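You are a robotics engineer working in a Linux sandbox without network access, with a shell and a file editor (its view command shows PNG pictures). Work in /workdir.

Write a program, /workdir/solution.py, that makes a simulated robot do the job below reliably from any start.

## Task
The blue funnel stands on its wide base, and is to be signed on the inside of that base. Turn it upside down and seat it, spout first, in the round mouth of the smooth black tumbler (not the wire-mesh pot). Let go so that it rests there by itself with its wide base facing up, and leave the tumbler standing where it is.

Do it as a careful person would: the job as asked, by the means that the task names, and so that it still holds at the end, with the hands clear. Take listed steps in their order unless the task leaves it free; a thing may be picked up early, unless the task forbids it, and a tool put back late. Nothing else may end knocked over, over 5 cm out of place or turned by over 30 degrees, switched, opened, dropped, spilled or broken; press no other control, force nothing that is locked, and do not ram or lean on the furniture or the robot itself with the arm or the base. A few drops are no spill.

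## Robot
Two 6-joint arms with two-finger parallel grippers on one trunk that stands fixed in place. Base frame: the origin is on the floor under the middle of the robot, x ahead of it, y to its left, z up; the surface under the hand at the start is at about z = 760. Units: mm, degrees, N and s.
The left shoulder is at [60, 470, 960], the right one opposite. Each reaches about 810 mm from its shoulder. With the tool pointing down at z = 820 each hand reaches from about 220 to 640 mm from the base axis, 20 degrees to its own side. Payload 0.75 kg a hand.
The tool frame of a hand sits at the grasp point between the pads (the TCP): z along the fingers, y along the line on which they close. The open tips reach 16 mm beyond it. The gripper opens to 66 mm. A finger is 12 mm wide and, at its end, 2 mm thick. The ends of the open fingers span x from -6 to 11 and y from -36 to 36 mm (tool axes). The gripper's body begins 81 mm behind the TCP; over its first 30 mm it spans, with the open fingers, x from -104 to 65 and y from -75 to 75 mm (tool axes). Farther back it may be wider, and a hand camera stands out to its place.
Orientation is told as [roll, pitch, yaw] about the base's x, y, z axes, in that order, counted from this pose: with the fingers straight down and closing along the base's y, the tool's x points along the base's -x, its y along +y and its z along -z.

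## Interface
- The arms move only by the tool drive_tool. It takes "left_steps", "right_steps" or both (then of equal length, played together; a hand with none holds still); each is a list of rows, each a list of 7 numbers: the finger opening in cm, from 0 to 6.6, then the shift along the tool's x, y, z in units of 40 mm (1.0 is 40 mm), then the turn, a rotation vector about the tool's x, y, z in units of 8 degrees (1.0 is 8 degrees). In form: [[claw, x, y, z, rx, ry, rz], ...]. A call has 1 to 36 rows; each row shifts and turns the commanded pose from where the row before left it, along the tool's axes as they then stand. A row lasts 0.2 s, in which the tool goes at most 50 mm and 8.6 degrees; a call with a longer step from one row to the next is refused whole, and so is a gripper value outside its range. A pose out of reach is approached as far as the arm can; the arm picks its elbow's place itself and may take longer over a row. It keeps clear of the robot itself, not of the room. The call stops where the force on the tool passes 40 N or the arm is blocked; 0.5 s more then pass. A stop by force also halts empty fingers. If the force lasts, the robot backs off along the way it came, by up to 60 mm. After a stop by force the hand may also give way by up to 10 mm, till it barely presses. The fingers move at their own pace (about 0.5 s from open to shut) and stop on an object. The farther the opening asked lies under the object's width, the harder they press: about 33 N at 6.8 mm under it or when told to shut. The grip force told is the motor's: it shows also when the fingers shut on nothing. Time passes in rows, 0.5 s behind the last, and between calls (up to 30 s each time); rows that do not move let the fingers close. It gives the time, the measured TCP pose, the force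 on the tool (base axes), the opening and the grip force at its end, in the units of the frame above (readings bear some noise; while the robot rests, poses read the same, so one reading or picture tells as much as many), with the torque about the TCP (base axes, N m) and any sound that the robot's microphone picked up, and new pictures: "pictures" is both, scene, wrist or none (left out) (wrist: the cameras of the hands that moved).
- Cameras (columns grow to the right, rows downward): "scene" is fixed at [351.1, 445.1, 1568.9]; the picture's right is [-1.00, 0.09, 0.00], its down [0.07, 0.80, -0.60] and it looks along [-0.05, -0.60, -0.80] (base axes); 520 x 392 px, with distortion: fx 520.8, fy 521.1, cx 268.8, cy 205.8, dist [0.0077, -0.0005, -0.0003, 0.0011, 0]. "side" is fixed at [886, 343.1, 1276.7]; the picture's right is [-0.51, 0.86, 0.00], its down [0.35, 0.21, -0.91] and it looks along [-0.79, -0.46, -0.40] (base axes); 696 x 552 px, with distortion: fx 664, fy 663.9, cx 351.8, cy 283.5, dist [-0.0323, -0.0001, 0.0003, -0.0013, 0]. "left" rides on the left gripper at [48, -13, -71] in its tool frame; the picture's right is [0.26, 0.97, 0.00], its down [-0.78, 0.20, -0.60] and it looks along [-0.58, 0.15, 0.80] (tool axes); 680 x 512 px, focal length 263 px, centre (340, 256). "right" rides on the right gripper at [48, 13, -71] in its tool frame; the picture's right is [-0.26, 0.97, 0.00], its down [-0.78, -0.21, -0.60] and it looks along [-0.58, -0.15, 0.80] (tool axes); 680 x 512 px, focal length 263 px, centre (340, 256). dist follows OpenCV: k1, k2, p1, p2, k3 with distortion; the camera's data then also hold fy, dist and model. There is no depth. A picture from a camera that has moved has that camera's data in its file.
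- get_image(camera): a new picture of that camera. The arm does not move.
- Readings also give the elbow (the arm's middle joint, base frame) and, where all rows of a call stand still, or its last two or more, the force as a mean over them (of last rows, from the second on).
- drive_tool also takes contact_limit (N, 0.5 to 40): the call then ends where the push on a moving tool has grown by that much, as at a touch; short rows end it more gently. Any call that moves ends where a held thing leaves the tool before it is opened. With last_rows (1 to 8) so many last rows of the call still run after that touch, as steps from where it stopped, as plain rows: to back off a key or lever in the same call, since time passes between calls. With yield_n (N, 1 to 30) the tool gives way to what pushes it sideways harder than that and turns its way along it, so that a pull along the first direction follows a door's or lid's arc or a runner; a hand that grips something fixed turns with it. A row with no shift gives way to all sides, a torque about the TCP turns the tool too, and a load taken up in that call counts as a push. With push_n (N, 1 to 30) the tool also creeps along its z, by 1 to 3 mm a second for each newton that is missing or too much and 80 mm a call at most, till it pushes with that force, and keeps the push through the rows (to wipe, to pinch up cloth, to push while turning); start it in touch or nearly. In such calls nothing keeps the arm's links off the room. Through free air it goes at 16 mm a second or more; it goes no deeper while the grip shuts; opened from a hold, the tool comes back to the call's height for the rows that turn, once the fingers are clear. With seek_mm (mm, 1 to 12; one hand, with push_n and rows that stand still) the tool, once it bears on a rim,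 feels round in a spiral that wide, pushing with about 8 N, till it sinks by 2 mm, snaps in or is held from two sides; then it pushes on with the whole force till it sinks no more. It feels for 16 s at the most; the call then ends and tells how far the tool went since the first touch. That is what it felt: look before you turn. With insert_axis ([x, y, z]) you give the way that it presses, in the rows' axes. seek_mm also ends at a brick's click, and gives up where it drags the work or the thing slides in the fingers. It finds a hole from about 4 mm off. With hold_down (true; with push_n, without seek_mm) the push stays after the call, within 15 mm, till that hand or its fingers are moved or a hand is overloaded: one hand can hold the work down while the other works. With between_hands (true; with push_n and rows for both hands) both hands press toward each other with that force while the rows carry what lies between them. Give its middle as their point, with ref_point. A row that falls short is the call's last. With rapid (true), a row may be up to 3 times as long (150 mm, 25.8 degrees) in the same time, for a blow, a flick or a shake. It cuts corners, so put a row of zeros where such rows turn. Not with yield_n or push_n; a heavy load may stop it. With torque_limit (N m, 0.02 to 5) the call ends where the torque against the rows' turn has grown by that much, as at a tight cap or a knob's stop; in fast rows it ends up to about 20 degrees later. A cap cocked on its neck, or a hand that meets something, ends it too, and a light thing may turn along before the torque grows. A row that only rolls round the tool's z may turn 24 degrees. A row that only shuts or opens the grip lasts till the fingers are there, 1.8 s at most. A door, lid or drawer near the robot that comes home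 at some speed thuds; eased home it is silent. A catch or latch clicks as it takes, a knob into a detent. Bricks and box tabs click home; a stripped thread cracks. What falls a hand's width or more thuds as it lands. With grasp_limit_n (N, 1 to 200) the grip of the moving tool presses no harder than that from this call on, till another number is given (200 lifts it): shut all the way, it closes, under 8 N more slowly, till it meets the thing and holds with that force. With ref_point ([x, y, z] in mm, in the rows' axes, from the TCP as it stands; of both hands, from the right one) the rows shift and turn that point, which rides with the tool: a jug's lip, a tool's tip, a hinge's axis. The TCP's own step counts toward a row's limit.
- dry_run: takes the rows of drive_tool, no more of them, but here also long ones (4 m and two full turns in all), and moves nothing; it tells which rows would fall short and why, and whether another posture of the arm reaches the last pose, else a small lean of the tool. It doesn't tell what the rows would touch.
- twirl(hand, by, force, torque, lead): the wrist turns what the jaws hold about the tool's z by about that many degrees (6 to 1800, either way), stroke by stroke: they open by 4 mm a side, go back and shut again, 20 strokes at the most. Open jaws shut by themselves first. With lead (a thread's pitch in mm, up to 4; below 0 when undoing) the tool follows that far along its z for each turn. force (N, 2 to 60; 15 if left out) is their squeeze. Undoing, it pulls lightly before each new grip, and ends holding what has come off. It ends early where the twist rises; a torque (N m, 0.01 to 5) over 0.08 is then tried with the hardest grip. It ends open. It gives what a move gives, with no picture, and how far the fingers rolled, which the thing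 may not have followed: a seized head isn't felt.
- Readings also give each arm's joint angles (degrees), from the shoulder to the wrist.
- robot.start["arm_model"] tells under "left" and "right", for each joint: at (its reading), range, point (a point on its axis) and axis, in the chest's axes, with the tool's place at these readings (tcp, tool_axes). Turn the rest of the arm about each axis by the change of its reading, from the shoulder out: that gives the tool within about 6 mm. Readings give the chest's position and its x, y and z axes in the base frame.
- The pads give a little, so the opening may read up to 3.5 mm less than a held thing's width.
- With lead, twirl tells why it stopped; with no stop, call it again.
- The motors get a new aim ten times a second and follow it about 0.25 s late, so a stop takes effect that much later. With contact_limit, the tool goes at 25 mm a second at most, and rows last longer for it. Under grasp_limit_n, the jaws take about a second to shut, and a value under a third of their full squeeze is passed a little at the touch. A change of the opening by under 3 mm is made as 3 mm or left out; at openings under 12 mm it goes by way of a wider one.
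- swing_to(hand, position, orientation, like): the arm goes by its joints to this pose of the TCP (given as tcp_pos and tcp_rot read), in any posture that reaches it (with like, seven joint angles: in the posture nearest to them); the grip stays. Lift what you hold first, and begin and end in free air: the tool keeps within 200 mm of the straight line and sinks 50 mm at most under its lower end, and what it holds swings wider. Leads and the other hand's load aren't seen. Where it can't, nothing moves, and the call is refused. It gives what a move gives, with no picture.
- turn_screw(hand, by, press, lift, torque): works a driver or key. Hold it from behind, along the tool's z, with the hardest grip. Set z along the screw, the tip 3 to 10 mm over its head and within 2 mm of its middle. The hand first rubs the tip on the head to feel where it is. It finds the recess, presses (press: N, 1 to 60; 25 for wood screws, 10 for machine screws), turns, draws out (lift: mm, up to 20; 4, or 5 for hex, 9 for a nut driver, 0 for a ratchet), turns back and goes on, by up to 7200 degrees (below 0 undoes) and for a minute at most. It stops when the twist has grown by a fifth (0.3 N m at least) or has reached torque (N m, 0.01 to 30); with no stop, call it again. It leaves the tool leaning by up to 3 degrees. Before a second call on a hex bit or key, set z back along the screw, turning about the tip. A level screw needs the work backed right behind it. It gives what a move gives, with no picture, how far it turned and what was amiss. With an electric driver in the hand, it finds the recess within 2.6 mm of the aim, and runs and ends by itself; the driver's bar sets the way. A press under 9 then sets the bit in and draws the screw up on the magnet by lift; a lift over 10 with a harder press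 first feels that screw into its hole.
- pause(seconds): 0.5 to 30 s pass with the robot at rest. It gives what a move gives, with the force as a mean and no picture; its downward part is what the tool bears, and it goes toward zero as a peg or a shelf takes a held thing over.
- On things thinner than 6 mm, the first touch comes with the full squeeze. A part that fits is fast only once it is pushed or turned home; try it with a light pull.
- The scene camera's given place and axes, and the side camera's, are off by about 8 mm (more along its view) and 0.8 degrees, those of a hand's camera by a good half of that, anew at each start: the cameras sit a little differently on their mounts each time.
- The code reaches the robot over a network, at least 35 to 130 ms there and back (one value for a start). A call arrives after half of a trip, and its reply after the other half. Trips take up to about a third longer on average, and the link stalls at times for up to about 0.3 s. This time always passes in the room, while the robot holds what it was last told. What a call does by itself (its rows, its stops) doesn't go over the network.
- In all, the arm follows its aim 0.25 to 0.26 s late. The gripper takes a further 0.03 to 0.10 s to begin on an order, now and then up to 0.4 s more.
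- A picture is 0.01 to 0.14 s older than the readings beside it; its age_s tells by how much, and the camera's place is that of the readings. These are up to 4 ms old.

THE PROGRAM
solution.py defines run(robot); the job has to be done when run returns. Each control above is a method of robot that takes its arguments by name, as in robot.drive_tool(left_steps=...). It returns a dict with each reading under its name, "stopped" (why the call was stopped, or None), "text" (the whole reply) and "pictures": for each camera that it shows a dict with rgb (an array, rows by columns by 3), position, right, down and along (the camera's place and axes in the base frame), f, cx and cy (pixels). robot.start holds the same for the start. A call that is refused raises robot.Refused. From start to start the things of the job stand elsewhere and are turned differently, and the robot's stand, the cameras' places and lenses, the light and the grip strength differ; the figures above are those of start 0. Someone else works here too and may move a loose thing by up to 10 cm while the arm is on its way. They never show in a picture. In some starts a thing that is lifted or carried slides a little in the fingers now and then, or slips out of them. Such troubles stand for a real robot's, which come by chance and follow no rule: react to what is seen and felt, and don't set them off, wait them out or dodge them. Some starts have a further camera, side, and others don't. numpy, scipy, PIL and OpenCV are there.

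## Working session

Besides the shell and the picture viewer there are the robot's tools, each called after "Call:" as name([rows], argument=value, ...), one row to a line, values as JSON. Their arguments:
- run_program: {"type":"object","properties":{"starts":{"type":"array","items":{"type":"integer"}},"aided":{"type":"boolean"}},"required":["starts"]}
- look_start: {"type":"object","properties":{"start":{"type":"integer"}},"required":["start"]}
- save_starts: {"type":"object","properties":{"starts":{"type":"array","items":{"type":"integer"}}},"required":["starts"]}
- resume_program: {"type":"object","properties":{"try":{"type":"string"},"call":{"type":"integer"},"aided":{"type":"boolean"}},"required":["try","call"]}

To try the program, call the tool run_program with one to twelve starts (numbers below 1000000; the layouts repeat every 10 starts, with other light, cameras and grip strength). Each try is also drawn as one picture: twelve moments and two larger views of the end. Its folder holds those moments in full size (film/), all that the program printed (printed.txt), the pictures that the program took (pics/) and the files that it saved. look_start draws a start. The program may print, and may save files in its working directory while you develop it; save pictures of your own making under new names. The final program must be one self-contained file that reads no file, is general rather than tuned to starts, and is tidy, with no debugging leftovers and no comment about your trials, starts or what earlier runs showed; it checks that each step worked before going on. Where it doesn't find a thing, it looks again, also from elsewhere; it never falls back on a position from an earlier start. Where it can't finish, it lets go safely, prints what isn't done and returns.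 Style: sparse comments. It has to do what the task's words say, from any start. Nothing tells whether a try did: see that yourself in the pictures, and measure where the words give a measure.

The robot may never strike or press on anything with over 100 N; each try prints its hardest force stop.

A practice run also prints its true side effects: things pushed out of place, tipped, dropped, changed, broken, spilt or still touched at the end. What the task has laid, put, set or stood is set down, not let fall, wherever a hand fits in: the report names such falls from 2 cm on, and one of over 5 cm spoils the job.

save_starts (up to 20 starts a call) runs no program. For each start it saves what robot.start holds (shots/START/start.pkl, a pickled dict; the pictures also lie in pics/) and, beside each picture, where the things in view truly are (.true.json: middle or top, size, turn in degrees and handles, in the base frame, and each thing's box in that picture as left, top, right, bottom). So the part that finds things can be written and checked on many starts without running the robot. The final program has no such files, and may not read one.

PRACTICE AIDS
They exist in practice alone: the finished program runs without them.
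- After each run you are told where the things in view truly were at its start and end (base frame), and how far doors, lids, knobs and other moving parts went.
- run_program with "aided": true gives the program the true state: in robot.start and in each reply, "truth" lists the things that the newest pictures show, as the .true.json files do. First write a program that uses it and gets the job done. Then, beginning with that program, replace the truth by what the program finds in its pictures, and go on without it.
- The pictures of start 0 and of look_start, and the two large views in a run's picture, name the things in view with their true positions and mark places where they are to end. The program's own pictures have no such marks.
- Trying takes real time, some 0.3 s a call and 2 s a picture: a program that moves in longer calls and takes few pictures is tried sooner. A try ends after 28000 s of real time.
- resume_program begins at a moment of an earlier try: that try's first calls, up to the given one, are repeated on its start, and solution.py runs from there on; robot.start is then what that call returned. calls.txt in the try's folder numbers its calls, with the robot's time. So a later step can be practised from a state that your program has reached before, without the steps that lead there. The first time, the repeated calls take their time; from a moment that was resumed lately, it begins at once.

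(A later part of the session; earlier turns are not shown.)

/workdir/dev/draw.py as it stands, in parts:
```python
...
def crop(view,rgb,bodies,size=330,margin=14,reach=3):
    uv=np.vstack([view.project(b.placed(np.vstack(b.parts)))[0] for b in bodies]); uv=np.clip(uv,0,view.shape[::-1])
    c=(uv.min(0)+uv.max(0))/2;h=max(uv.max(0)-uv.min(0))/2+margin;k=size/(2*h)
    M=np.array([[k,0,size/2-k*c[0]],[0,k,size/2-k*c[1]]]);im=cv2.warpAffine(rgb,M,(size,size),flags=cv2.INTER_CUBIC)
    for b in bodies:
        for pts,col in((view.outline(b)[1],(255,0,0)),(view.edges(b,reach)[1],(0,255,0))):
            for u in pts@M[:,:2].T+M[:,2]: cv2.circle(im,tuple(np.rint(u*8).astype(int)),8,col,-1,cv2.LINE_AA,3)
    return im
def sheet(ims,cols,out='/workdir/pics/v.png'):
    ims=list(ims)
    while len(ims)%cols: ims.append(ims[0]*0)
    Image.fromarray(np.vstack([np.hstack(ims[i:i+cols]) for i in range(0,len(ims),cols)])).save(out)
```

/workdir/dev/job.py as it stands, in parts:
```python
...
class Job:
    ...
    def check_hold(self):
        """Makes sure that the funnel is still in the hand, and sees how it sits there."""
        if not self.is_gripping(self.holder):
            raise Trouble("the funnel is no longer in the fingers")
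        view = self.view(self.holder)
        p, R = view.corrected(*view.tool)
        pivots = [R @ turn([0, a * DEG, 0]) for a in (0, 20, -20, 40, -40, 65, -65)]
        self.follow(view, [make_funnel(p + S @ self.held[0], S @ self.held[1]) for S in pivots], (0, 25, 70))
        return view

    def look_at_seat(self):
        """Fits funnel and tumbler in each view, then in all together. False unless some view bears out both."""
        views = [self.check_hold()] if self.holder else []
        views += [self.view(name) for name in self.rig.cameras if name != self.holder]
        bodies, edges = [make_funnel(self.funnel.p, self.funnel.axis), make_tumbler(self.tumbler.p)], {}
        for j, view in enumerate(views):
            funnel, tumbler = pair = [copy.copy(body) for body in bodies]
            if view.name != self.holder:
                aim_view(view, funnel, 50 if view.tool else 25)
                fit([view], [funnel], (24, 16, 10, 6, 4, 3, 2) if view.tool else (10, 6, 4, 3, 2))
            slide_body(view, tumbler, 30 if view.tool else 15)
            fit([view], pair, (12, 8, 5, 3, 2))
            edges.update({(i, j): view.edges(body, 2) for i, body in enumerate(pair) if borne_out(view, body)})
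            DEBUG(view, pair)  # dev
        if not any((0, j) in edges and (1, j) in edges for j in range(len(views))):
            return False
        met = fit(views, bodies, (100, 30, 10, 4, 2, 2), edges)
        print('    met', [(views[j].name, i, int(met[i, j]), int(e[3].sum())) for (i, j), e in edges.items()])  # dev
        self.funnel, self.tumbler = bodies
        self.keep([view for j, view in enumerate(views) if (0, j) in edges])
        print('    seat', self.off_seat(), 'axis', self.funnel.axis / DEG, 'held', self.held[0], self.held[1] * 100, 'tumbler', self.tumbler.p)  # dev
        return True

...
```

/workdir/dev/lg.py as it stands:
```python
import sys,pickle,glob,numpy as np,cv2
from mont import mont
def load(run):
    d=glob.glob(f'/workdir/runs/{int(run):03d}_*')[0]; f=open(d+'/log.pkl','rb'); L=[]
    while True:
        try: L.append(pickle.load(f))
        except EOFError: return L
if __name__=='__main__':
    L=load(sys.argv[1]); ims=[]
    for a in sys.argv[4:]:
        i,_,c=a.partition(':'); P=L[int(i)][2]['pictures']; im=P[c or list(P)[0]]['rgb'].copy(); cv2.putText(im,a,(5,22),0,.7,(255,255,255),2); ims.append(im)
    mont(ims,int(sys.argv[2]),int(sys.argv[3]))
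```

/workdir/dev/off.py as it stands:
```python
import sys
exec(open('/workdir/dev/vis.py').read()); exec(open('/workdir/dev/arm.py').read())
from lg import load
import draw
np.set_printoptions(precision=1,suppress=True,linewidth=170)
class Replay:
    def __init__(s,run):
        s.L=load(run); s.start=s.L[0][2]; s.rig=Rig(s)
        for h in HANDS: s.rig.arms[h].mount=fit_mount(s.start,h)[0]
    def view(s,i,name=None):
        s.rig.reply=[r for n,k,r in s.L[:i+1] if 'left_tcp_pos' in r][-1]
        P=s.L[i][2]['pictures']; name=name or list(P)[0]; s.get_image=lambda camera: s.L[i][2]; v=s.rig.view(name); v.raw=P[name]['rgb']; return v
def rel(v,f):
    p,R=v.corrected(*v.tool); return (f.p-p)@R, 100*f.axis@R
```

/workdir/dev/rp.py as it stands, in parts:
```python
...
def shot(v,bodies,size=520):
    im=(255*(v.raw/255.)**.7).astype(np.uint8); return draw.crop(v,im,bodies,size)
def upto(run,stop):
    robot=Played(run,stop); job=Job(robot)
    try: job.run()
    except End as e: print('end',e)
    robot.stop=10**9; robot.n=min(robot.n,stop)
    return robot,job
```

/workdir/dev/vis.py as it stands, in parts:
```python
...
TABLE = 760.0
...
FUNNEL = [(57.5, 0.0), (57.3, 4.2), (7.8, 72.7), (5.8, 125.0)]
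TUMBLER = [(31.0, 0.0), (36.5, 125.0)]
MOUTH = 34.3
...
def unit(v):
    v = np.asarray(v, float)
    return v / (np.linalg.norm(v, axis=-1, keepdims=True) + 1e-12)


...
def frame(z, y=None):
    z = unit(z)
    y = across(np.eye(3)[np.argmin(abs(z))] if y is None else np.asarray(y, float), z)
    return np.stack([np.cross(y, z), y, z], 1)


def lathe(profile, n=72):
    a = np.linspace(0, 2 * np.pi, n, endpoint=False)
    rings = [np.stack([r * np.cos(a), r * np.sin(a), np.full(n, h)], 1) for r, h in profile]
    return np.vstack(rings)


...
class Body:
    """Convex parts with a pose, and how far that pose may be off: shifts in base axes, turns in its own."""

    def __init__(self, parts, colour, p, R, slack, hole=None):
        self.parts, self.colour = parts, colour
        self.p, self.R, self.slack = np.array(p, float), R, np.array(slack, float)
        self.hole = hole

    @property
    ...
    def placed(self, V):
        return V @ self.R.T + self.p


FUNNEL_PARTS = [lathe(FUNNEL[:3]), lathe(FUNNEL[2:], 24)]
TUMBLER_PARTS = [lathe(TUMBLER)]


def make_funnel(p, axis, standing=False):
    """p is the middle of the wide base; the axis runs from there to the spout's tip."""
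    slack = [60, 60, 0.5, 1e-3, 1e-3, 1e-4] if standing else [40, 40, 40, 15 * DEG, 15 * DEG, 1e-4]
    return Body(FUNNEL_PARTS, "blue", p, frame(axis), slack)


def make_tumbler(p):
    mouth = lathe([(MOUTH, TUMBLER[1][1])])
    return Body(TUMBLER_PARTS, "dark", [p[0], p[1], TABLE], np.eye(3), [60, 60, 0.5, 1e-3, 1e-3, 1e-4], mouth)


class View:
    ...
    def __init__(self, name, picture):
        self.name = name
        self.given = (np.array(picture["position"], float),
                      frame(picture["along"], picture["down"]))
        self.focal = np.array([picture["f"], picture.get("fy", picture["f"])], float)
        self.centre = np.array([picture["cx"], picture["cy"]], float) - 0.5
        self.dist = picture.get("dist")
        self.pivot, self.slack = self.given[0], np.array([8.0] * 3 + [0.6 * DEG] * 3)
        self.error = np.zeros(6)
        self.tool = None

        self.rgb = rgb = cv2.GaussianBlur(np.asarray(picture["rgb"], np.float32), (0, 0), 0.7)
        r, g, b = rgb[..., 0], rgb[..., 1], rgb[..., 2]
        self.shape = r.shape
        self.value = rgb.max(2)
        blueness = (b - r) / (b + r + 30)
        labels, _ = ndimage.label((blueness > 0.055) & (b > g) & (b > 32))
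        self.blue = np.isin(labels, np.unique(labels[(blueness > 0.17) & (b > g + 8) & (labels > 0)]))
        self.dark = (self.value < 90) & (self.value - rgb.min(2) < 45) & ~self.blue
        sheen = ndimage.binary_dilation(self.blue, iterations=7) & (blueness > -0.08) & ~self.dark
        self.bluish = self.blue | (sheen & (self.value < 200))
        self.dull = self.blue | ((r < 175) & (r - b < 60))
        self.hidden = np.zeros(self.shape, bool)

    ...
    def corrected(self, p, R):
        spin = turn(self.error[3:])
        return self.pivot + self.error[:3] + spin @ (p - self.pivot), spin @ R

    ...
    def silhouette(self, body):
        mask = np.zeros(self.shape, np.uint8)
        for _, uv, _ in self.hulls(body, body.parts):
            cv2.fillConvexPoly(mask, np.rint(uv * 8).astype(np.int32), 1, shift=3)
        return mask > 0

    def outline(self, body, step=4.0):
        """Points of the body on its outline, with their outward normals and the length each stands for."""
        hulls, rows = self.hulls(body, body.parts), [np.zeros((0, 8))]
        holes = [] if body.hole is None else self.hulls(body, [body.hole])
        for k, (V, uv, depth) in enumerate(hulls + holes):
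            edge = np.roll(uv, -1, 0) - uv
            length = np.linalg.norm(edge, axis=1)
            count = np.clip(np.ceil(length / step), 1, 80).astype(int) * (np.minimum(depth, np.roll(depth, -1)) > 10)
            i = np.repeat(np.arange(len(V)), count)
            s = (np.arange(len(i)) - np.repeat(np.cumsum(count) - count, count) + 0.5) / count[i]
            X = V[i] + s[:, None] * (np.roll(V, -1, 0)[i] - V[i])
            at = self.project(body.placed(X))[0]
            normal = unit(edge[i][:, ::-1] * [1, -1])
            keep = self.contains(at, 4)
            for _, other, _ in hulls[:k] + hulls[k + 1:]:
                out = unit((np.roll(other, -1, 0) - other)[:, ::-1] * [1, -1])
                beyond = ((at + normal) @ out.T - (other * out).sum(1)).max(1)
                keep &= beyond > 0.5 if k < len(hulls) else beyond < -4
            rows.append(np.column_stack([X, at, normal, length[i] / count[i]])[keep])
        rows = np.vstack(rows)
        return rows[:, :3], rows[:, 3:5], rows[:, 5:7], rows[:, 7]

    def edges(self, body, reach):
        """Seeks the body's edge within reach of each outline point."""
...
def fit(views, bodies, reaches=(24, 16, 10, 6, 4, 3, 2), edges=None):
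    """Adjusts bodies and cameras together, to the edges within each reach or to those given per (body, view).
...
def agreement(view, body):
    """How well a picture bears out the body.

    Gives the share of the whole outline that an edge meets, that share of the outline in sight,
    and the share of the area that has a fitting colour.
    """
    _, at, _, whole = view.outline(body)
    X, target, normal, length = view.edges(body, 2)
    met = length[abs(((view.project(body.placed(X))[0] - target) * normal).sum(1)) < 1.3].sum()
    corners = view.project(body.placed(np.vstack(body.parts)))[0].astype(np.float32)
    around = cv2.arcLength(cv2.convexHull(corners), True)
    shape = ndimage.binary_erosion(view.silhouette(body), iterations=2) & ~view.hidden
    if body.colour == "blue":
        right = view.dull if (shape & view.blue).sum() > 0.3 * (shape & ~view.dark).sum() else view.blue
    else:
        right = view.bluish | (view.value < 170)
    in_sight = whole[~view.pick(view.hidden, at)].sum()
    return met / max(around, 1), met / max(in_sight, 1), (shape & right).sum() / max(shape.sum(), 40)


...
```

Call:
run_program(starts=[2], aided=true)

```text
start 2: the program ran to its end; ended at 318 s after 449 calls; force stops 0; side effects: funnel is still touched; picture: runs/007_start2/film.png
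truly, at the start (base frame, mm): funnel middle [473.0, 220.0, 822.0], turned 114.0 degrees; black tumbler middle [480.0, -50.0, 823.0], turned 90.0 degrees
truly, at the end (base frame, mm): funnel middle [489.0, -63.0, 946.0], turned -21.0 degrees; black tumbler middle [480.0, -50.0, 823.0], turned 90.0 degrees; spare slat middle [605.0, 270.0, 762.0], turned 91.0 degrees; pencil middle [440.0, 510.0, 764.0], turned 110.0 degrees; scrap board middle [665.0, 270.0, 766.0], turned 88.0 degrees; marker pen middle [511.0, 545.0, 769.0], turned -76.0 degrees
truly, parts that move: stapler arm turns from 0 (shut) to 9 (open) degrees: -0 at the start, -0 to -0 on the way, -0 at the end; binder clip handle turns from 0 (shut) to 42 (open) degrees: -0 at the start, -0 to -0 on the way, -0 at the end
 43.  18.  74.   3.  61. -85.] F[ 0. -1. -9.] gap 4.2/22.1  
  #420 right  #421 t298.2 r n3 p[ 443.  -80. 1039.] q[ 47.  18.  74.  -4.  58. -81.] F[6. 5. 7.] gap 4.2/21.4  
  #422 right  #423 t301.3 l n11 p[ 394.   90. 1070.] q[48.  5. 89.  2. 49. -3.] F[ 2. -1.  6.] gap 65.8/0.0  
  #424 right  #425 scene  #426 left  #427 side    met [('right', 0, 464, 523), ('scene', 0, 171, 179), ('left', 0, 264, 281), ('left', 1, 259, 263), ('side', 0, 436, 450), ('side', 1, 348, 352)]
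    seat [  0.2   7.1 126.9] axis [  4.7  -4.7 -56.9] held [  3.6 -48.5  15.2] [ 0.2 48.3 87.6] tumbler [487.7 -47.6 760. ]
  #428 t305.1 r n10 p[440. -84. 980.] q[ 44.  19.  85.   5.  46. -86.] F[2. 3. 7.] gap 4.2/22.2  
  #429 right  #430 scene  #431 left  #432 side    met [('right', 0, 412, 519), ('scene', 0, 129, 156), ('left', 0, 260, 286), ('left', 1, 226, 226), ('side', 0, 361, 411), ('side', 1, 305, 305)]
    seat [-2.1  2.6 66.3] axis [ -0.4  -0.  -57.3] held [  3.5 -48.1  15. ] [ 0.8 47.9 87.8] tumbler [486.6 -49.5 760. ]
  #433 t307.1 r n2 p[443. -87. 971.] q[ 44.  19.  87.   5.  45. -86.] F[3. 3. 6.] gap 4.2/22.1  
  #434 right  #435 scene  #436 left  #437 side    met [('right', 0, 410, 468), ('scene', 0, 130, 155), ('left', 0, 227, 274), ('left', 1, 222, 222), ('side', 0, 340, 391), ('side', 1, 308, 320)]
    seat [ 0.3 -1.1 57.8] axis [ -0.5   1.  -57.3] held [  3.2 -47.1  13.8] [ 1.2 48.1 87.7] tumbler [486.1 -48.2 760. ]
  #438 t309.8 r n5 p[445. -86. 943.] q[ 44.  21.  89.   4.  40. -86.] F[3. 2. 6.] gap 4.2/22.0  
  #439 right  #440 scene  #441 left  #442 side    met [('right', 0, 383, 432), ('scene', 0, 133, 141), ('left', 0, 187, 194), ('side', 0, 262, 281), ('side', 1, 259, 263)]
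    seat [-1.2  5.2 25.2] axis [ -0.2  -0.6 -57.3] held [  3.2 -46.6  13.6] [ 1.8 48.3 87.5] tumbler [487.5 -53.2 760. ]
  #443 t312.1 r n3 p[445. -90. 930.] q[ 44.  21.  91.   4.  37. -87.] F[2. 3. 7.] gap 4.2/23.0  
  #444 rightTrouble: the right hand's camera does not show the funnel where it should be
  #445 t316.1 l n12 p[ 380.  260. 1076.] q[33.  5. 81.  0. 95. 33.] F[-5.  2. -7.] gap 65.8/0.0  
  #446 t317.9 r n6 p[ 442.  -93. 1001.] q[ 44.  18.  81.   4.  53. -86.] F[-0.  0. -9.] gap 4.2/22.1  
  #447 rightTrouble: out of the right arm's reach
Not done: the funnel is not seated in the tumbler.
TRUTH {'centre': [489.0, -63.0, 945.0], 'yaw': -21.0, 'tilt': 177, 'foot_top_z': [880.0, 1011.0]} {'centre': [480.0, -50.0, 823.0], 'yaw': 90.0, 'tilt': 0, 'foot_top_z': [760.0, 885.0]} cpu 57
```

```bash
cd /workdir/dev; head -90 ../runs/007*/printed.txt | cut -c1-260; grep -o "Trouble.*" ../runs/007*/printed.txt; cat > t7.py <<'E'
from off import *
R=Replay(7);ims=[]
held=(np.array([3.6,-48.3,15.]),unit([0,.48,.87]))
for i in (424,429,434,439,444,447):
    v=R.view(i);p,T=v.tool
    f=make_funnel(p+T@held[0],T@held[1]);m=fit([v],[f],(10,6,4,3,2));print(i,m,*rel(v,f),np.round(agreement(v,f),2)*100)
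    im=v.raw.copy();im=(255*(im/255.)**.7).astype(np.uint8);im[v.hidden^ndimage.binary_erosion(v.hidden)]=(255,0,255)
    ims.append(draw.crop(v,im,[f],780))
draw.sheet(ims[2:],2)
E
python t7.py
```

```text
  #1 scene  #2 right  #3 left  #4 side    found [476.3 215.8 760. ] [ 0. -0.  1.] tab [0.2 1.  0. ] tumbler [479.2 -67.9 760. ]
  #5 t6.1 r n10 p[ 382. -258. 1073.] q[33.  6. 80.  1. 95. 33.] F[16. 12.  8.] gap 66.0/0.1  
  #6 t8.5 l n9 p[476. 214. 969.] q[32. 27. 68.  0. 84.  0.] F[-16.  10.  -4.] gap 66.0/0.0  
  #7 left  #8 left    miss [  2.5   2.4 111.3] [ 1.8  1.5 -0. ]
  #9 t11.2 l n7 p[479. 215. 917.] q[30. 30. 74.  2. 77. -2.] F[ 2. -2.  6.] gap 66.0/0.0  
  #10 left    miss [ 1.8 -0.6 58.3] [-0.3  1.2 -0.4]
  #11 t12.9 l n5 p[477. 217. 885.] q[30. 32. 76.  2. 73. -1.] F[ 3. -2.  6.] gap 66.0/0.1  
  #12 left    miss [-0.4 -0.1 26.2] [-0.4 -0.5  0.6]
  #13 t14.5 l n4 p[478. 216. 859.] q[31. 34. 78.  2. 69. -1.] F[ 4. -0.  5.] gap 66.0/0.1  
  #14 left    miss [0.3 0.2 0.4] [-0.   0.2 -0.2]
  #15 t16.1 l n2 p[478. 216. 858.] q[31. 34. 78.  2. 69. -1.] F[ 9. -4.  9.] gap 17.2/21.7  
  #16 left  #17 t18.5 l n8 p[477. 216. 990.] q[31. 30. 60.  2. 94. -1.] F[-1. -1. -8.] gap 17.2/22.2  
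  #18 left  #19 t23.1 l n17 p[488. 155. 995.] q[ 15.  32.  96.  99.  79. -40.] F[ 2. -2.  5.] gap 17.2/22.1  
  #20 left  #21 t26.5 r n13 p[ 485.  -18. 1100.] q[33. 32. 54. 53. 64. 22.] F[-20. -13.  -6.] gap 66.0/0.2  
  #22 left  #23 right    miss [ 16.8 -17.8  90.9] [-5.3 -4.3  3. ]
  #24 t28.0 r n3 p[ 473.  -19. 1065.] q[34. 27. 72. 63. 52. 12.] F[22. 13.  2.] gap 66.0/0.1  
  #25 t29.8 r n6 p[ 471.   14. 1068.] q[37. 30. 67. 62. 50. 15.] F[-17. -14.  -4.] gap 66.0/0.0  
  #26 right    miss [-0.1 -7.6 48.7] [-0.1 -1.5 -0.7]
  #27 t31.5 r n4 p[ 474.   35. 1048.] q[40. 33. 65. 62. 46. 14.] F[-15. -14.  -3.] gap 66.0/0.0  
  #28 right    miss [-0.2 -1.2 19.6] [-0.  -0.3 -0.1]
  #29 t32.8 r n3 p[ 476.   52. 1039.] q[41. 37. 61. 61. 45. 16.] F[-17. -16.  -1.] gap 66.0/0.1  
  #30 right    miss [-0.1 -1.9 -0.7] [-0.4  0.  -0.2]
  #31 t34.6 r n2 p[ 476.   54. 1039.] q[41. 37. 61. 61. 44. 15.] F[-1. -2.  3.] gap 4.4/21.6  
  #32 right  #33 t36.2 l n2 p[487. 155. 993.] q[ 15.  32.  97. 100.  79. -40.] F[-0.  1.  3.] gap 65.8/0.1  
  #34 t38.0 l n6 p[486. 223. 979.] q[  6.  32. 101.  94.  86. -41.] F[14. -3. -9.] gap 65.8/0.1  
  #35 t42.0 l n17 p[ 380.  261. 1082.] q[33.  4. 81.  0. 95. 33.] F[-11.   9. -10.] gap 65.8/0.1  
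  #36 right  #37 t43.8 r n5 p[ 478.   55. 1085.] q[41. 37. 52. 53. 49. 28.] F[-12. -10.  -9.] gap 4.4/22.1  
  #38 right  #39 t49.9 r n26 p[ 440.  -96. 1020.] q[ 46.  17.  80.  -4.  56. -82.] F[14. 14.  1.] gap 4.4/21.6  
  #40 right  #41 t53.0 l n11 p[ 391.   74. 1068.] q[50.  8. 86.  1. 50. -2.] F[-2.  3.  4.] gap 65.8/0.0  
  #42 right  #43 scene  #44 left  #45 side    met [('right', 0, 378, 448), ('scene', 0, 158, 170), ('left', 0, 207, 263), ('left', 1, 265, 268), ('side', 0, 424, 441), ('side', 1, 298, 302)]
    seat [ -2.9  -9.  108.2] axis [  3.4  -5.8 -56.9] held [  3.4 -48.7  15.3] [-1.6 48.3 87.5] tumbler [487.7 -48.8 760. ]
  #46 t56.0 r n8 p[439. -86. 994.] q[ 44.  17.  86.   4.  46. -86.] F[0. 2. 5.] gap 4.4/22.1  
  #47 right  #48 scene  #49 left  #50 side    met [('right', 0, 410, 483), ('scene', 0, 134, 154), ('left', 0, 299, 345), ('left', 1, 247, 247), ('side', 0, 389, 438), ('side', 1, 320, 320)]
    seat [-3.5  0.5 82.2] axis [  0.1   1.6 -57.3] held [  3.3 -48.5  15.4] [-0.7 47.8 87.9] tumbler [486.  -48.9 760. ]
  #51 t58.3 r n4 p[442. -86. 974.] q[ 44.  19.  87.   4.  44. -85.] F[2. 4. 7.] gap 4.4/22.1  
  #52 right  #53 scene  #54 left  #55 side    met [('right', 0, 432, 480), ('scene', 0, 129, 149), ('left', 0, 270, 314), ('left', 1, 224, 227), ('side', 0, 350, 416), ('side', 1, 309, 313)]
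    seat [-0.6  1.5 61.6] axis [  0.2   0.2 -57.3] held [  3.  -46.9  13.6] [ 0.2 48.1 87.7] tumbler [486.  -50.2 760. ]
  #56 t61.2 r n6 p[444. -88. 941.] q[ 44.  21.  90.   4.  40. -86.] F[2. 4. 6.] gap 4.4/22.1  
  #57 right  #58 scene  #59 left  #60 side    met [('right', 0, 387, 417), ('scene', 0, 127, 137), ('side', 0, 255, 268), ('side', 1, 244, 248)]
    seat [-1.7  2.5 24.2] axis [ -0.3  -0.1 -57.3] held [  2.9 -46.6  13.5] [ 0.6 48.3 87.6] tumbler [486.8 -56.8 760. ]
  #61 t63.3 r n3 p[445. -90. 928.] q[ 44.  21.  92.   4.  37. -87.] F[2. 3. 6.] gap 4.4/22.5  
  #62 right  #63 scene  #64 left  #65 side  #66 t66.3 r n7 p[ 445.  -91. 1006.] q[ 44.  18.  80.   3.  55. -86.] F[ -2.  -1. -10.] gap 4.4/22.3  
  #67 right  #68 scene  #69 right  #70 left  #71 sideTrouble: the tumbler was not where it had been seen
  #72 t71.0 l n12 p[ 381.  258. 1072.] q[33.  6. 81.  0. 95. 33.] F[-2.  1. -9.] gap 65.8/0.1  
  #73 right  #74 t72.6 r n4 p[ 446.  -91. 1034.] q[ 44.  18.  75.   3.  60. -85.] F[-1. -0. -9.] gap 4.4/21.8  
  #75 right  #76 t74.0 r n3 p[ 441.  -81. 1037.] q[ 47.  18.  75.  -5.  58. -81.] F[3. 2. 4.] gap 4.4/22.0  
  #77 right  #78 t77.0 l n11 p[ 392.   89. 1070.] q[49.  5. 89.  1. 49. -2.] F[ 1. -2.  7.] gap 65.8/0.0  
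  #79 right  #80 scene  #81 left  #82 side    met [('right', 0, 431, 512), ('scene', 0, 166, 169), ('left', 0, 265, 276), ('left', 1, 260, 260), ('side', 0, 437, 449), ('side', 1, 334, 334)]
    seat [ -1.8   6.3 125.3] axis [  4.3  -4.7 -56.9] held [  3.3 -48.3  14.9] [-0.7 48.1 87.7] tumbler [487.  -47.7 760. ]
  #83 t80.7 r n10 p[443. -84. 980.] q[ 44.  19.  85.   4.  46. -85.] F[2. 3. 6.] gap 4.4/21.6  
  #84 right  #85 scene  #86 left  #87 side    met [('right', 0, 447, 525), ('scene', 0, 132, 149), ('left', 0, 271, 309), ('left', 1, 241, 241), ('side', 0, 368, 413), ('side', 1, 305, 309)]
    seat [ 0.1  2.4 67.1] axis [  0.    0.2 -57.3] held [  3.1 -47.4  14.1] [ 0.  48.1 87.7] tumbler [486.2 -49.5 760. ]
  #88 t82.9 r n2 p[442. -85. 972.] q[ 44.  19.  86.   4.  45. -85.] F[1. 3. 7.] gap 4.4/22.2  
  #89 right  #90 scene  #91 left  #92 side    met [('right', 0, 415, 470), ('scene', 0, 132, 149), ('left', 0, 240, 260), ('left', 1, 226, 226), ('side', 0, 327, 401), ('side', 1, 308, 308)]
    seat [-1.4  1.6 58.8] axis [ -0.3   0.8 -57.3] held [  3.  -47.1  13.8] [ 0.2 48.1 87.7] tumbler [485.9 -49.4 760. ]
  #93 t85.5 r n5 p[444. -87. 941.] q[ 44.  21.  90.   3.  40. -86.] F[2. 2. 6.] gap 4.4/22.4  
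  #94 right  #95 scene  #96 left  #97 side  #98 t88.2 r n6 p[ 444.  -88. 1008.] q[ 44.  19.  78.   3.  56. -85.] F[ -0.  -0. -10.] gap 4.4/21.7  
  #99 right  #100 scene  #101 right  #102 left  #103 sideTrouble: the tumbler was not where it had been seen
  #104 t92.8 l n12 p[ 380.  260. 1078.] q[33.  5. 81.  0. 95. 33.] F[-8.  4. -8.] gap 65.8/0.0  
  #105 right  #106 t94.4 r n4 p[ 444.  -88. 1033.] q[ 44.  18.  74.   2.  60. -85.] F[ -0.   1. -10.] gap 4.4/22.4  
  #107 right  #108 t95.6 r n2 p[ 441.  -79. 1037.] q[ 47.  18.  74.  -4.  59. -81.] F[-1. -2. -2.] gap 4.4/21.7  
  #109 right  #110 t98.5 l n11 p[ 392.   90. 1070.] q[48.  5. 89.  1. 49. -3.] F[ 1. -1.  6.] gap 65.8/0.0  
  #111 right  #112 scene  #113 left  #114 side    met [('right', 0, 444, 506), ('scene', 0, 161, 171), ('left', 0, 255, 276), ('left', 1, 252, 252), ('side', 0, 430, 445), ('side', 1, 341, 341)]
    seat [ -1.3   8.  125. ] axis [  3.8  -4.8 -57. ] held [  3.3 -48.4  15. ] [-0.7 48.3 87.6] tumbler [487.3 -48.  760. ]
  #115 t102.3 r n10 p[443. -85. 979.] q[ 44.  19.  85.   4.  46. -85.] F[2. 3. 6.] gap 4.4/22.1  
  #116 right  #117 scene  #118 left  #119 side    met [('right', 0, 419, 507), ('scene', 0, 127, 147), ('left', 0, 265, 295), ('left', 1, 236, 236), ('side', 0, 364, 411), ('side', 1, 308, 316)]
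    seat [ 0.1  2.  66.3] axis [ -0.2   0.2 -57.3] held [  3.4 -48.4  15.2] [-0.3 47.6 88. ] tumbler [486.6 -49.4 760. ]
  #120 t104.2 r n2 p[442. -87. 972.] q[ 44.  19.  87.   4.  45. -86.] F[2. 3. 7.] gap 4.4/21.8  
  #121 right  #122 scene  #123 left  #124 side    met [('right', 0, 433, 482), ('scene', 0, 123, 150), ('left', 0, 243, 277), ('left', 1, 221, 221), ('side', 0, 351, 401), ('side', 1, 316, 327)]
    seat [-0.6 -0.1 58.9] axis [ -0.7   0.9 -57.3] held [  3.  -47.1  13.9] [ 0.3 48.2 87.6] tumbler [485.5 -48.7 760. ]
  #125 t106.7 r n5 p[444. -88. 942.] q[ 44.  21.  90.   3.  40. -86.] F[2. 1. 7.] gap 4.4/21.7  
  #126 right  #127 scene  #128 left  #129 side  #130 t109.3 r n6 p[ 443.  -88. 1008.] q[ 44.  19.  79.   2.  55. -85.] F[  1.  -1. -10.] gap 4.4/22.2  
  #131 right  #132 scene  #133 right  #134 left  #135 sideTrouble: the tumbler was not where it had been seen
  #136 t113.8 l n12 p[ 380.  261. 1074.] q[33.  5. 81.  0. 94. 32.] F[-7.  3. -8.] gap 65.8/0.0  
  #137 right  #138 t115.4 r n4 p[ 444.  -88. 1034.] q[ 44.  18.  74.   2.  60. -84.] F[-1. -1. -9.] gap 4.4/21.7  
  #139 right  #140 t116.5 r n2 p[ 442.  -80. 1038.] q[ 47.  18.  74.  -4.  59. -81.] F[4. 3. 4.] gap 4.4/22.3  
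  #141 right  #142 t119.5 l n11 p[ 393.   90. 1069.] q[48.  6. 89.  1. 49. -3.] F[ 2. -0.  7.] gap 65.8/0.1  
  #143 right  #144 scene  #145 left  #146 side    met [('right', 0, 434, 487), ('scene', 0, 159, 169), ('left', 0, 254, 277), ('left', 1, 257, 257), ('side', 0, 429, 441), ('side', 1, 342, 346)]
    seat [ -1.2   7.4 125.1] axis [  4.   -4.9 -56.9] held [  3.3 -48.3  15. ] [-0.5 48.3 87.5] tumbler [487.5 -48.  760. ]
  #147 t123.1 r n10 p[442. -84. 980.] q[ 44.  19.  85.   4.  46. -86.] F[1. 2. 6.] gap 4.2/22.1  
  #148 right  #149 scene  #150 left  #151 side    met [('right', 0, 421, 493), ('scene', 0, 124, 144), ('left', 0, 267, 289), ('left', 1, 252, 252), ('side', 0, 363, 415), ('side', 1, 313, 313)]
    seat [-0.1  2.7 66.6] axis [ -0.3   0.2 -57.3] held [  3.  -47.2  13.9] [ 0.3 48.2 87.6] tumbler [486.3 -49.9 760. ]
  #152 t125.0 r n2 p[443. -87. 972.] q[ 44.  19.  86.   5.  45. -86.] F[2. 3. 7.] gap 4.4/22.0  
  #153 right  #154 scene  #155 left  #156 side    met [('right', 0, 430, 477), ('scene', 0, 123, 148), ('left', 0, 248, 274), ('left', 1, 219, 222), ('side', 0, 341, 397), ('side', 1, 304, 308)]
    seat [-0.  -0.2 58.8] axis [ -0.9   0.9 -57.3] held [  3.1 -47.3  14. ] [ 0.3 48.2 87.6] tumbler [485.6 -49.  760. ]
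  #157 t127.5 r n5 p[444. -88. 942.] q[ 44.  21.  90.   3.  40. -85.] F[3. 1. 7.] gap 4.4/22.0  
  #158 right  #159 scene  #160 left  #161 side    met [('right', 0, 378, 415), ('scene', 0, 130, 153), ('side', 0, 229, 276), ('side', 1, 262, 267)]
    seat [-1.7  3.  24.7] axis [  0.3  -0.  -57.3] held [  3.  -46.6  13.5] [ 1.  48.4 87.5] tumbler [486.3 -56.8 760. ]
  #162 t129.6 r n3 p[445. -88. 929.] q[ 44.  22.  91.   3.  38. -86.] F[2. 3. 6.] gap 4.4/22.0  
  #163 right  #164 scene  #165 left  #166 side  #167 t132.4 r n7 p[ 444.  -91. 1008.] q[ 44.  18.  79.   3.  55. -85.] F[-0. -0. -9.] gap 4.4/21.8  
Trouble: the tumbler was not where it had been seen
Trouble: the tumbler was not where it had been seen
Trouble: the tumbler was not where it had been seen
Trouble: the tumbler was not where it had been seen
Trouble: out of the right arm's reach
Trouble: the tumbler was not where it had been seen
Trouble: the tumbler was not where it had been seen
Trouble: the tumbler was not where it had been seen
Trouble: the tumbler was not where it had been seen
Trouble: out of the right arm's reach
Trouble: the tumbler was not where it had been seen
Trouble: the tumbler was not where it had been seen
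Trouble: the tumbler was not where it had been seen
Trouble: the right hand's camera does not show the funnel where it should be
Trouble: out of the right arm's reach
424 [[469.]] [  3.6 -48.4  15.2] [ 0.2 48.3 87.6] [54. 71. 99.]
429 [[395.1]] [  3.5 -48.   14.9] [ 0.9 47.9 87.8] [47. 63. 99.]
434 [[448.2]] [  3.2 -47.   13.8] [ 1.3 48.1 87.7] [46. 62. 99.]
439 [[361.4]] [  3.5 -47.8  14.8] [ 1.  48.  87.7] [ 43.  56. 100.]
444 [[309.9]] [  3.6 -48.3  15.5] [ 1.  47.6 88. ] [ 36.  49. 100.]
447 [[419.3]] [  3.7 -48.4  15.5] [ 0.8 47.7 87.9] [49. 64. 99.]
```

View /workdir/pics/v.png

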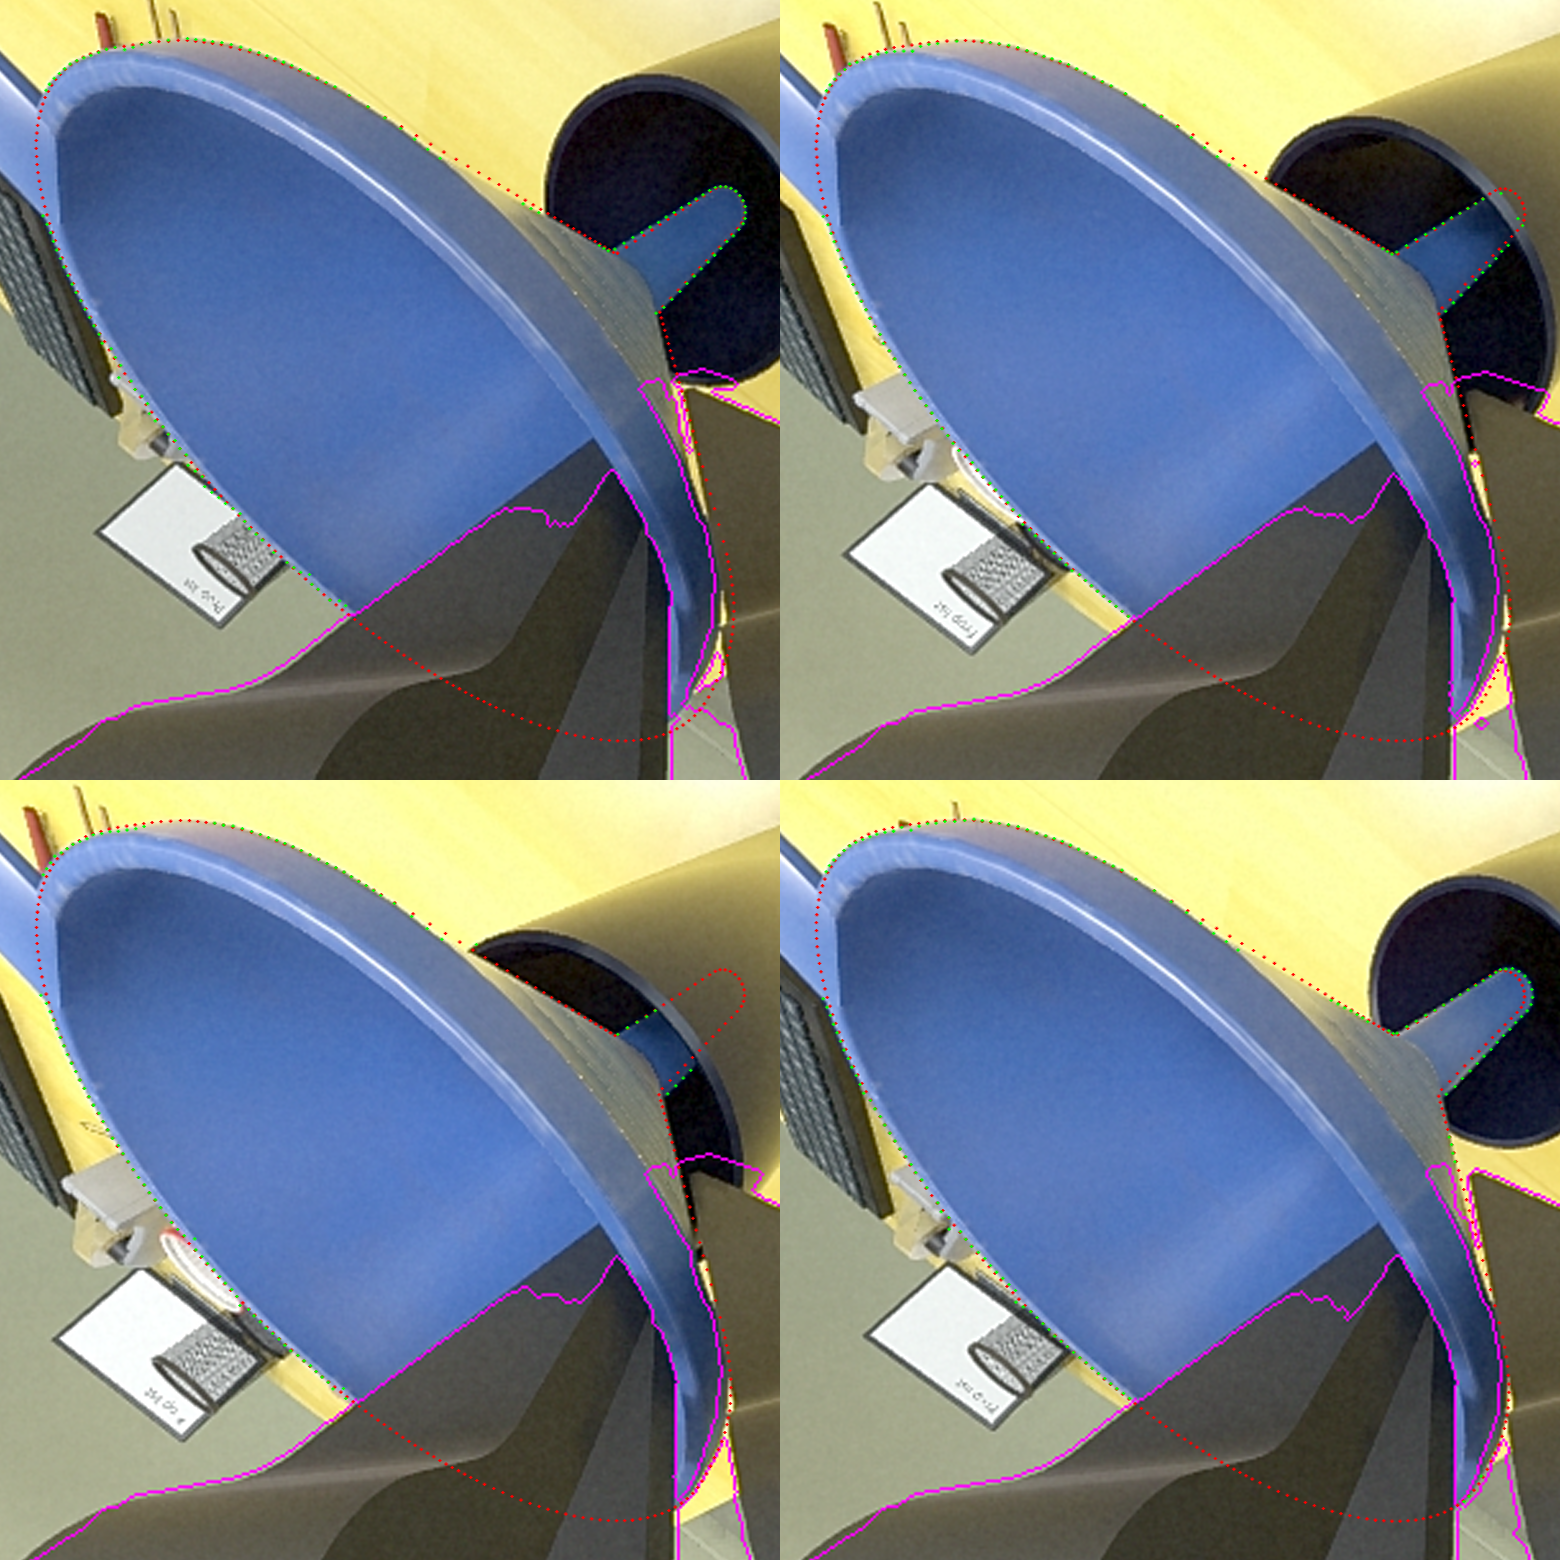

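```bash
cd /workdir/dev; python - <<'E'
s=open('vis.py').read()
s=s.replace('''    def __init__(self, parts, colour, p, R, slack, hole=None):
        self.parts, self.colour = parts, colour
        self.p, self.R, self.slack = np.array(p, float), R, np.array(slack, float)
        self.hole = hole
''','''    def __init__(self, parts, colour, p, R, slack, profile=None, hole=None):
        self.parts, self.colour = parts, colour
        self.p, self.R, self.slack = np.array(p, float), R, np.array(slack, float)
        self.profile, self.hole = profile, hole
''')
s=s.replace('''        return V @ self.R.T + self.p

''','''        return V @ self.R.T + self.p

    def screens(self, eye, P):
        """Which points the body's wall hides from the eye."""
        radii, heights = np.array(self.profile).T
        ray = (P[:, None] + unit(eye - P)[:, None] * np.arange(1, 240, 3.0)[:, None] - self.p) @ self.R
        outside = np.hypot(ray[..., 0], ray[..., 1]) > np.interp(ray[..., 2], heights, radii)
        beside = (ray[..., 2] > -2) & (ray[..., 2] < heights[-1] + 2)
        return ((outside[:, 1:] != outside[:, :-1]) & beside[:, 1:]).any(1)

''',1)
s=s.replace('''return Body(FUNNEL_PARTS, "blue", p, frame(axis), slack)''','''return Body(FUNNEL_PARTS, "blue", p, frame(axis), slack, FUNNEL)''')
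s=s.replace('''    mouth = lathe([(MOUTH, TUMBLER[1][1])])
    return Body(TUMBLER_PARTS, "dark", [p[0], p[1], TABLE], np.eye(3), [60, 60, 0.5, 1e-3, 1e-3, 1e-4], mouth)''','''    slack, mouth = [60, 60, 0.5, 1e-3, 1e-3, 1e-4], lathe([(MOUTH, TUMBLER[1][1])])
    return Body(TUMBLER_PARTS, "dark", [p[0], p[1], TABLE], np.eye(3), slack, TUMBLER, mouth)''')
s=s.replace('''        self.tool = None

''','''        self.tool = None
        self.screen = {}  # for a body's colour, the other body that may hide parts of it

''')
s=s.replace('''        rows = np.vstack(rows)
        return''','''        rows = np.vstack(rows)
        if body.colour in self.screen:
            rows = rows[~self.screen[body.colour].screens(self.corrected(*self.given)[0], body.placed(rows[:, :3]))]
        return''')
s=s.replace('''    shape = ndimage.binary_erosion(view.silhouette(body), iterations=2) & ~view.hidden
''','''    shape = ndimage.binary_erosion(view.silhouette(body), iterations=2) & ~view.hidden
    if body.colour in view.screen:
        shape &= ~view.silhouette(view.screen[body.colour])
''')
open('vis.py','w').write(s)
s=open('job.py').read()
s=s.replace('''            funnel, tumbler = pair = [copy.copy(body) for body in bodies]
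''','''            funnel, tumbler = pair = [copy.copy(body) for body in bodies]
            view.screen = {"blue": tumbler, "dark": funnel}
''')
s=s.replace('''        view = self.view(self.holder)
        p, R''','''        view = self.view(self.holder)
        view.screen = {"blue": self.tumbler}
        p, R''')
open('job.py','w').write(s)
E
cat > t6.py <<'E'
from rp import *
import rp
robot,job=upto(7,46); ims=[]
def DEBUG(v,pair):
    print(v.name,[np.round(agreement(v,b),2)*100 for b in pair]); ims.append(shot(v,pair,400))
rp.DEBUG=DEBUG
for k in range(4):
    print(job.look_at_seat())
    job.rig.reply=robot.drive_tool(right_steps=0)
draw.sheet(ims,4)
E
python t6.py
```

```text
    found [476.3 215.8 760. ] [ 0. -0.  1.] tab [0.2 1.  0. ] tumbler [479.2 -67.9 760. ]
    miss [  2.5   2.4 111.3] [ 1.8  1.5 -0. ]
    miss [ 1.8 -0.6 58.3] [-0.3  1.2 -0.4]
    miss [-0.4 -0.1 26.2] [-0.4 -0.5  0.6]
    miss [0.3 0.2 0.4] [-0.   0.2 -0.2]
    miss [ 16.8 -17.8  90.9] [-5.3 -4.3  3. ]
    miss [-0.1 -7.6 48.7] [-0.1 -1.5 -0.7]
    miss [-0.2 -1.2 19.6] [-0.  -0.3 -0.1]
    miss [-0.1 -1.9 -0.7] [-0.4  0.  -0.2]
    met [('right', 0, 374, 452), ('scene', 0, 158, 170), ('left', 0, 208, 263), ('left', 1, 265, 268), ('side', 0, 424, 441), ('side', 1, 298, 302)]
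    seat [ -2.9  -8.9 108.1] axis [  3.4  -5.8 -56.9] held [  3.3 -48.6  15.2] [-1.6 48.3 87.5] tumbler [487.7 -48.8 760. ]
end log over
right [array([47., 63., 99.]), array([49., 41., 97.])]
scene [array([ 80.,  80., 100.]), array([ 34.,  37., 100.])]
left [array([76., 72., 99.]), array([ 67.,  69., 100.])]
side [array([ 87.,  83., 100.]), array([ 77.,  90., 100.])]
    met [('right', 0, 411, 481), ('scene', 0, 132, 152), ('left', 0, 307, 345), ('left', 1, 243, 246), ('side', 0, 393, 438), ('side', 1, 321, 321)]
    seat [-3.5  0.3 82.2] axis [  0.1   1.7 -57.3] held [  3.3 -48.5  15.4] [-0.7 47.8 87.8] tumbler [485.8 -48.6 760. ]
True
right [array([47., 64., 99.]), array([35., 33., 97.])]
scene [array([ 78.,  78., 100.]), array([25., 27., 99.])]
left [array([65., 62., 99.]), array([ 62.,  65., 100.])]
side [array([ 85.,  83., 100.]), array([ 76.,  88., 100.])]
    met [('right', 0, 428, 477), ('scene', 0, 130, 149), ('left', 0, 270, 314), ('left', 1, 224, 227), ('side', 0, 348, 411), ('side', 1, 312, 316)]
    seat [-0.7  1.5 61.6] axis [  0.3   0.2 -57.3] held [  3.  -46.9  13.6] [ 0.2 48.1 87.7] tumbler [486.3 -50.1 760. ]
True
right [array([44., 63., 99.]), array([16., 17., 94.])]
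scene [array([ 74.,  74., 100.]), array([ 18.,  29., 100.])]
left [array([ 52.,  57., 100.]), array([ 45.,  54., 100.])]
side [array([ 58.,  69., 100.]), array([ 57.,  78., 100.])]
    met [('right', 0, 394, 414), ('scene', 0, 129, 134), ('left', 0, 194, 201), ('left', 1, 157, 178), ('side', 0, 236, 268), ('side', 1, 238, 242)]
    seat [ 0.9 -1.7 27.6] axis [ -0.1  -0.4 -57.3] held [  2.9 -46.6  13.5] [ 0.6 48.3 87.6] tumbler [485.2 -48.6 760. ]
True
right [array([ 43.,  54., 100.]), array([ 9., 10., 97.])]
scene [array([ 76.,  76., 100.]), array([ 1.,  1., 43.])]
left [array([ 45.,  51., 100.]), array([ 43.,  55., 100.])]
side [array([ 45.,  56., 100.]), array([ 51.,  75., 100.])]
    met [('right', 0, 340, 402), ('scene', 0, 127, 141), ('left', 0, 164, 183), ('left', 1, 157, 172), ('side', 0, 210, 238), ('side', 1, 213, 223)]
    seat [ 1.8 -3.2 15.4] axis [  0.7  -0.1 -57.3] held [  5.1 -56.6  26.7] [-3.3 43.6 89.9] tumbler [491.1 -45.3 759.9]
True
```

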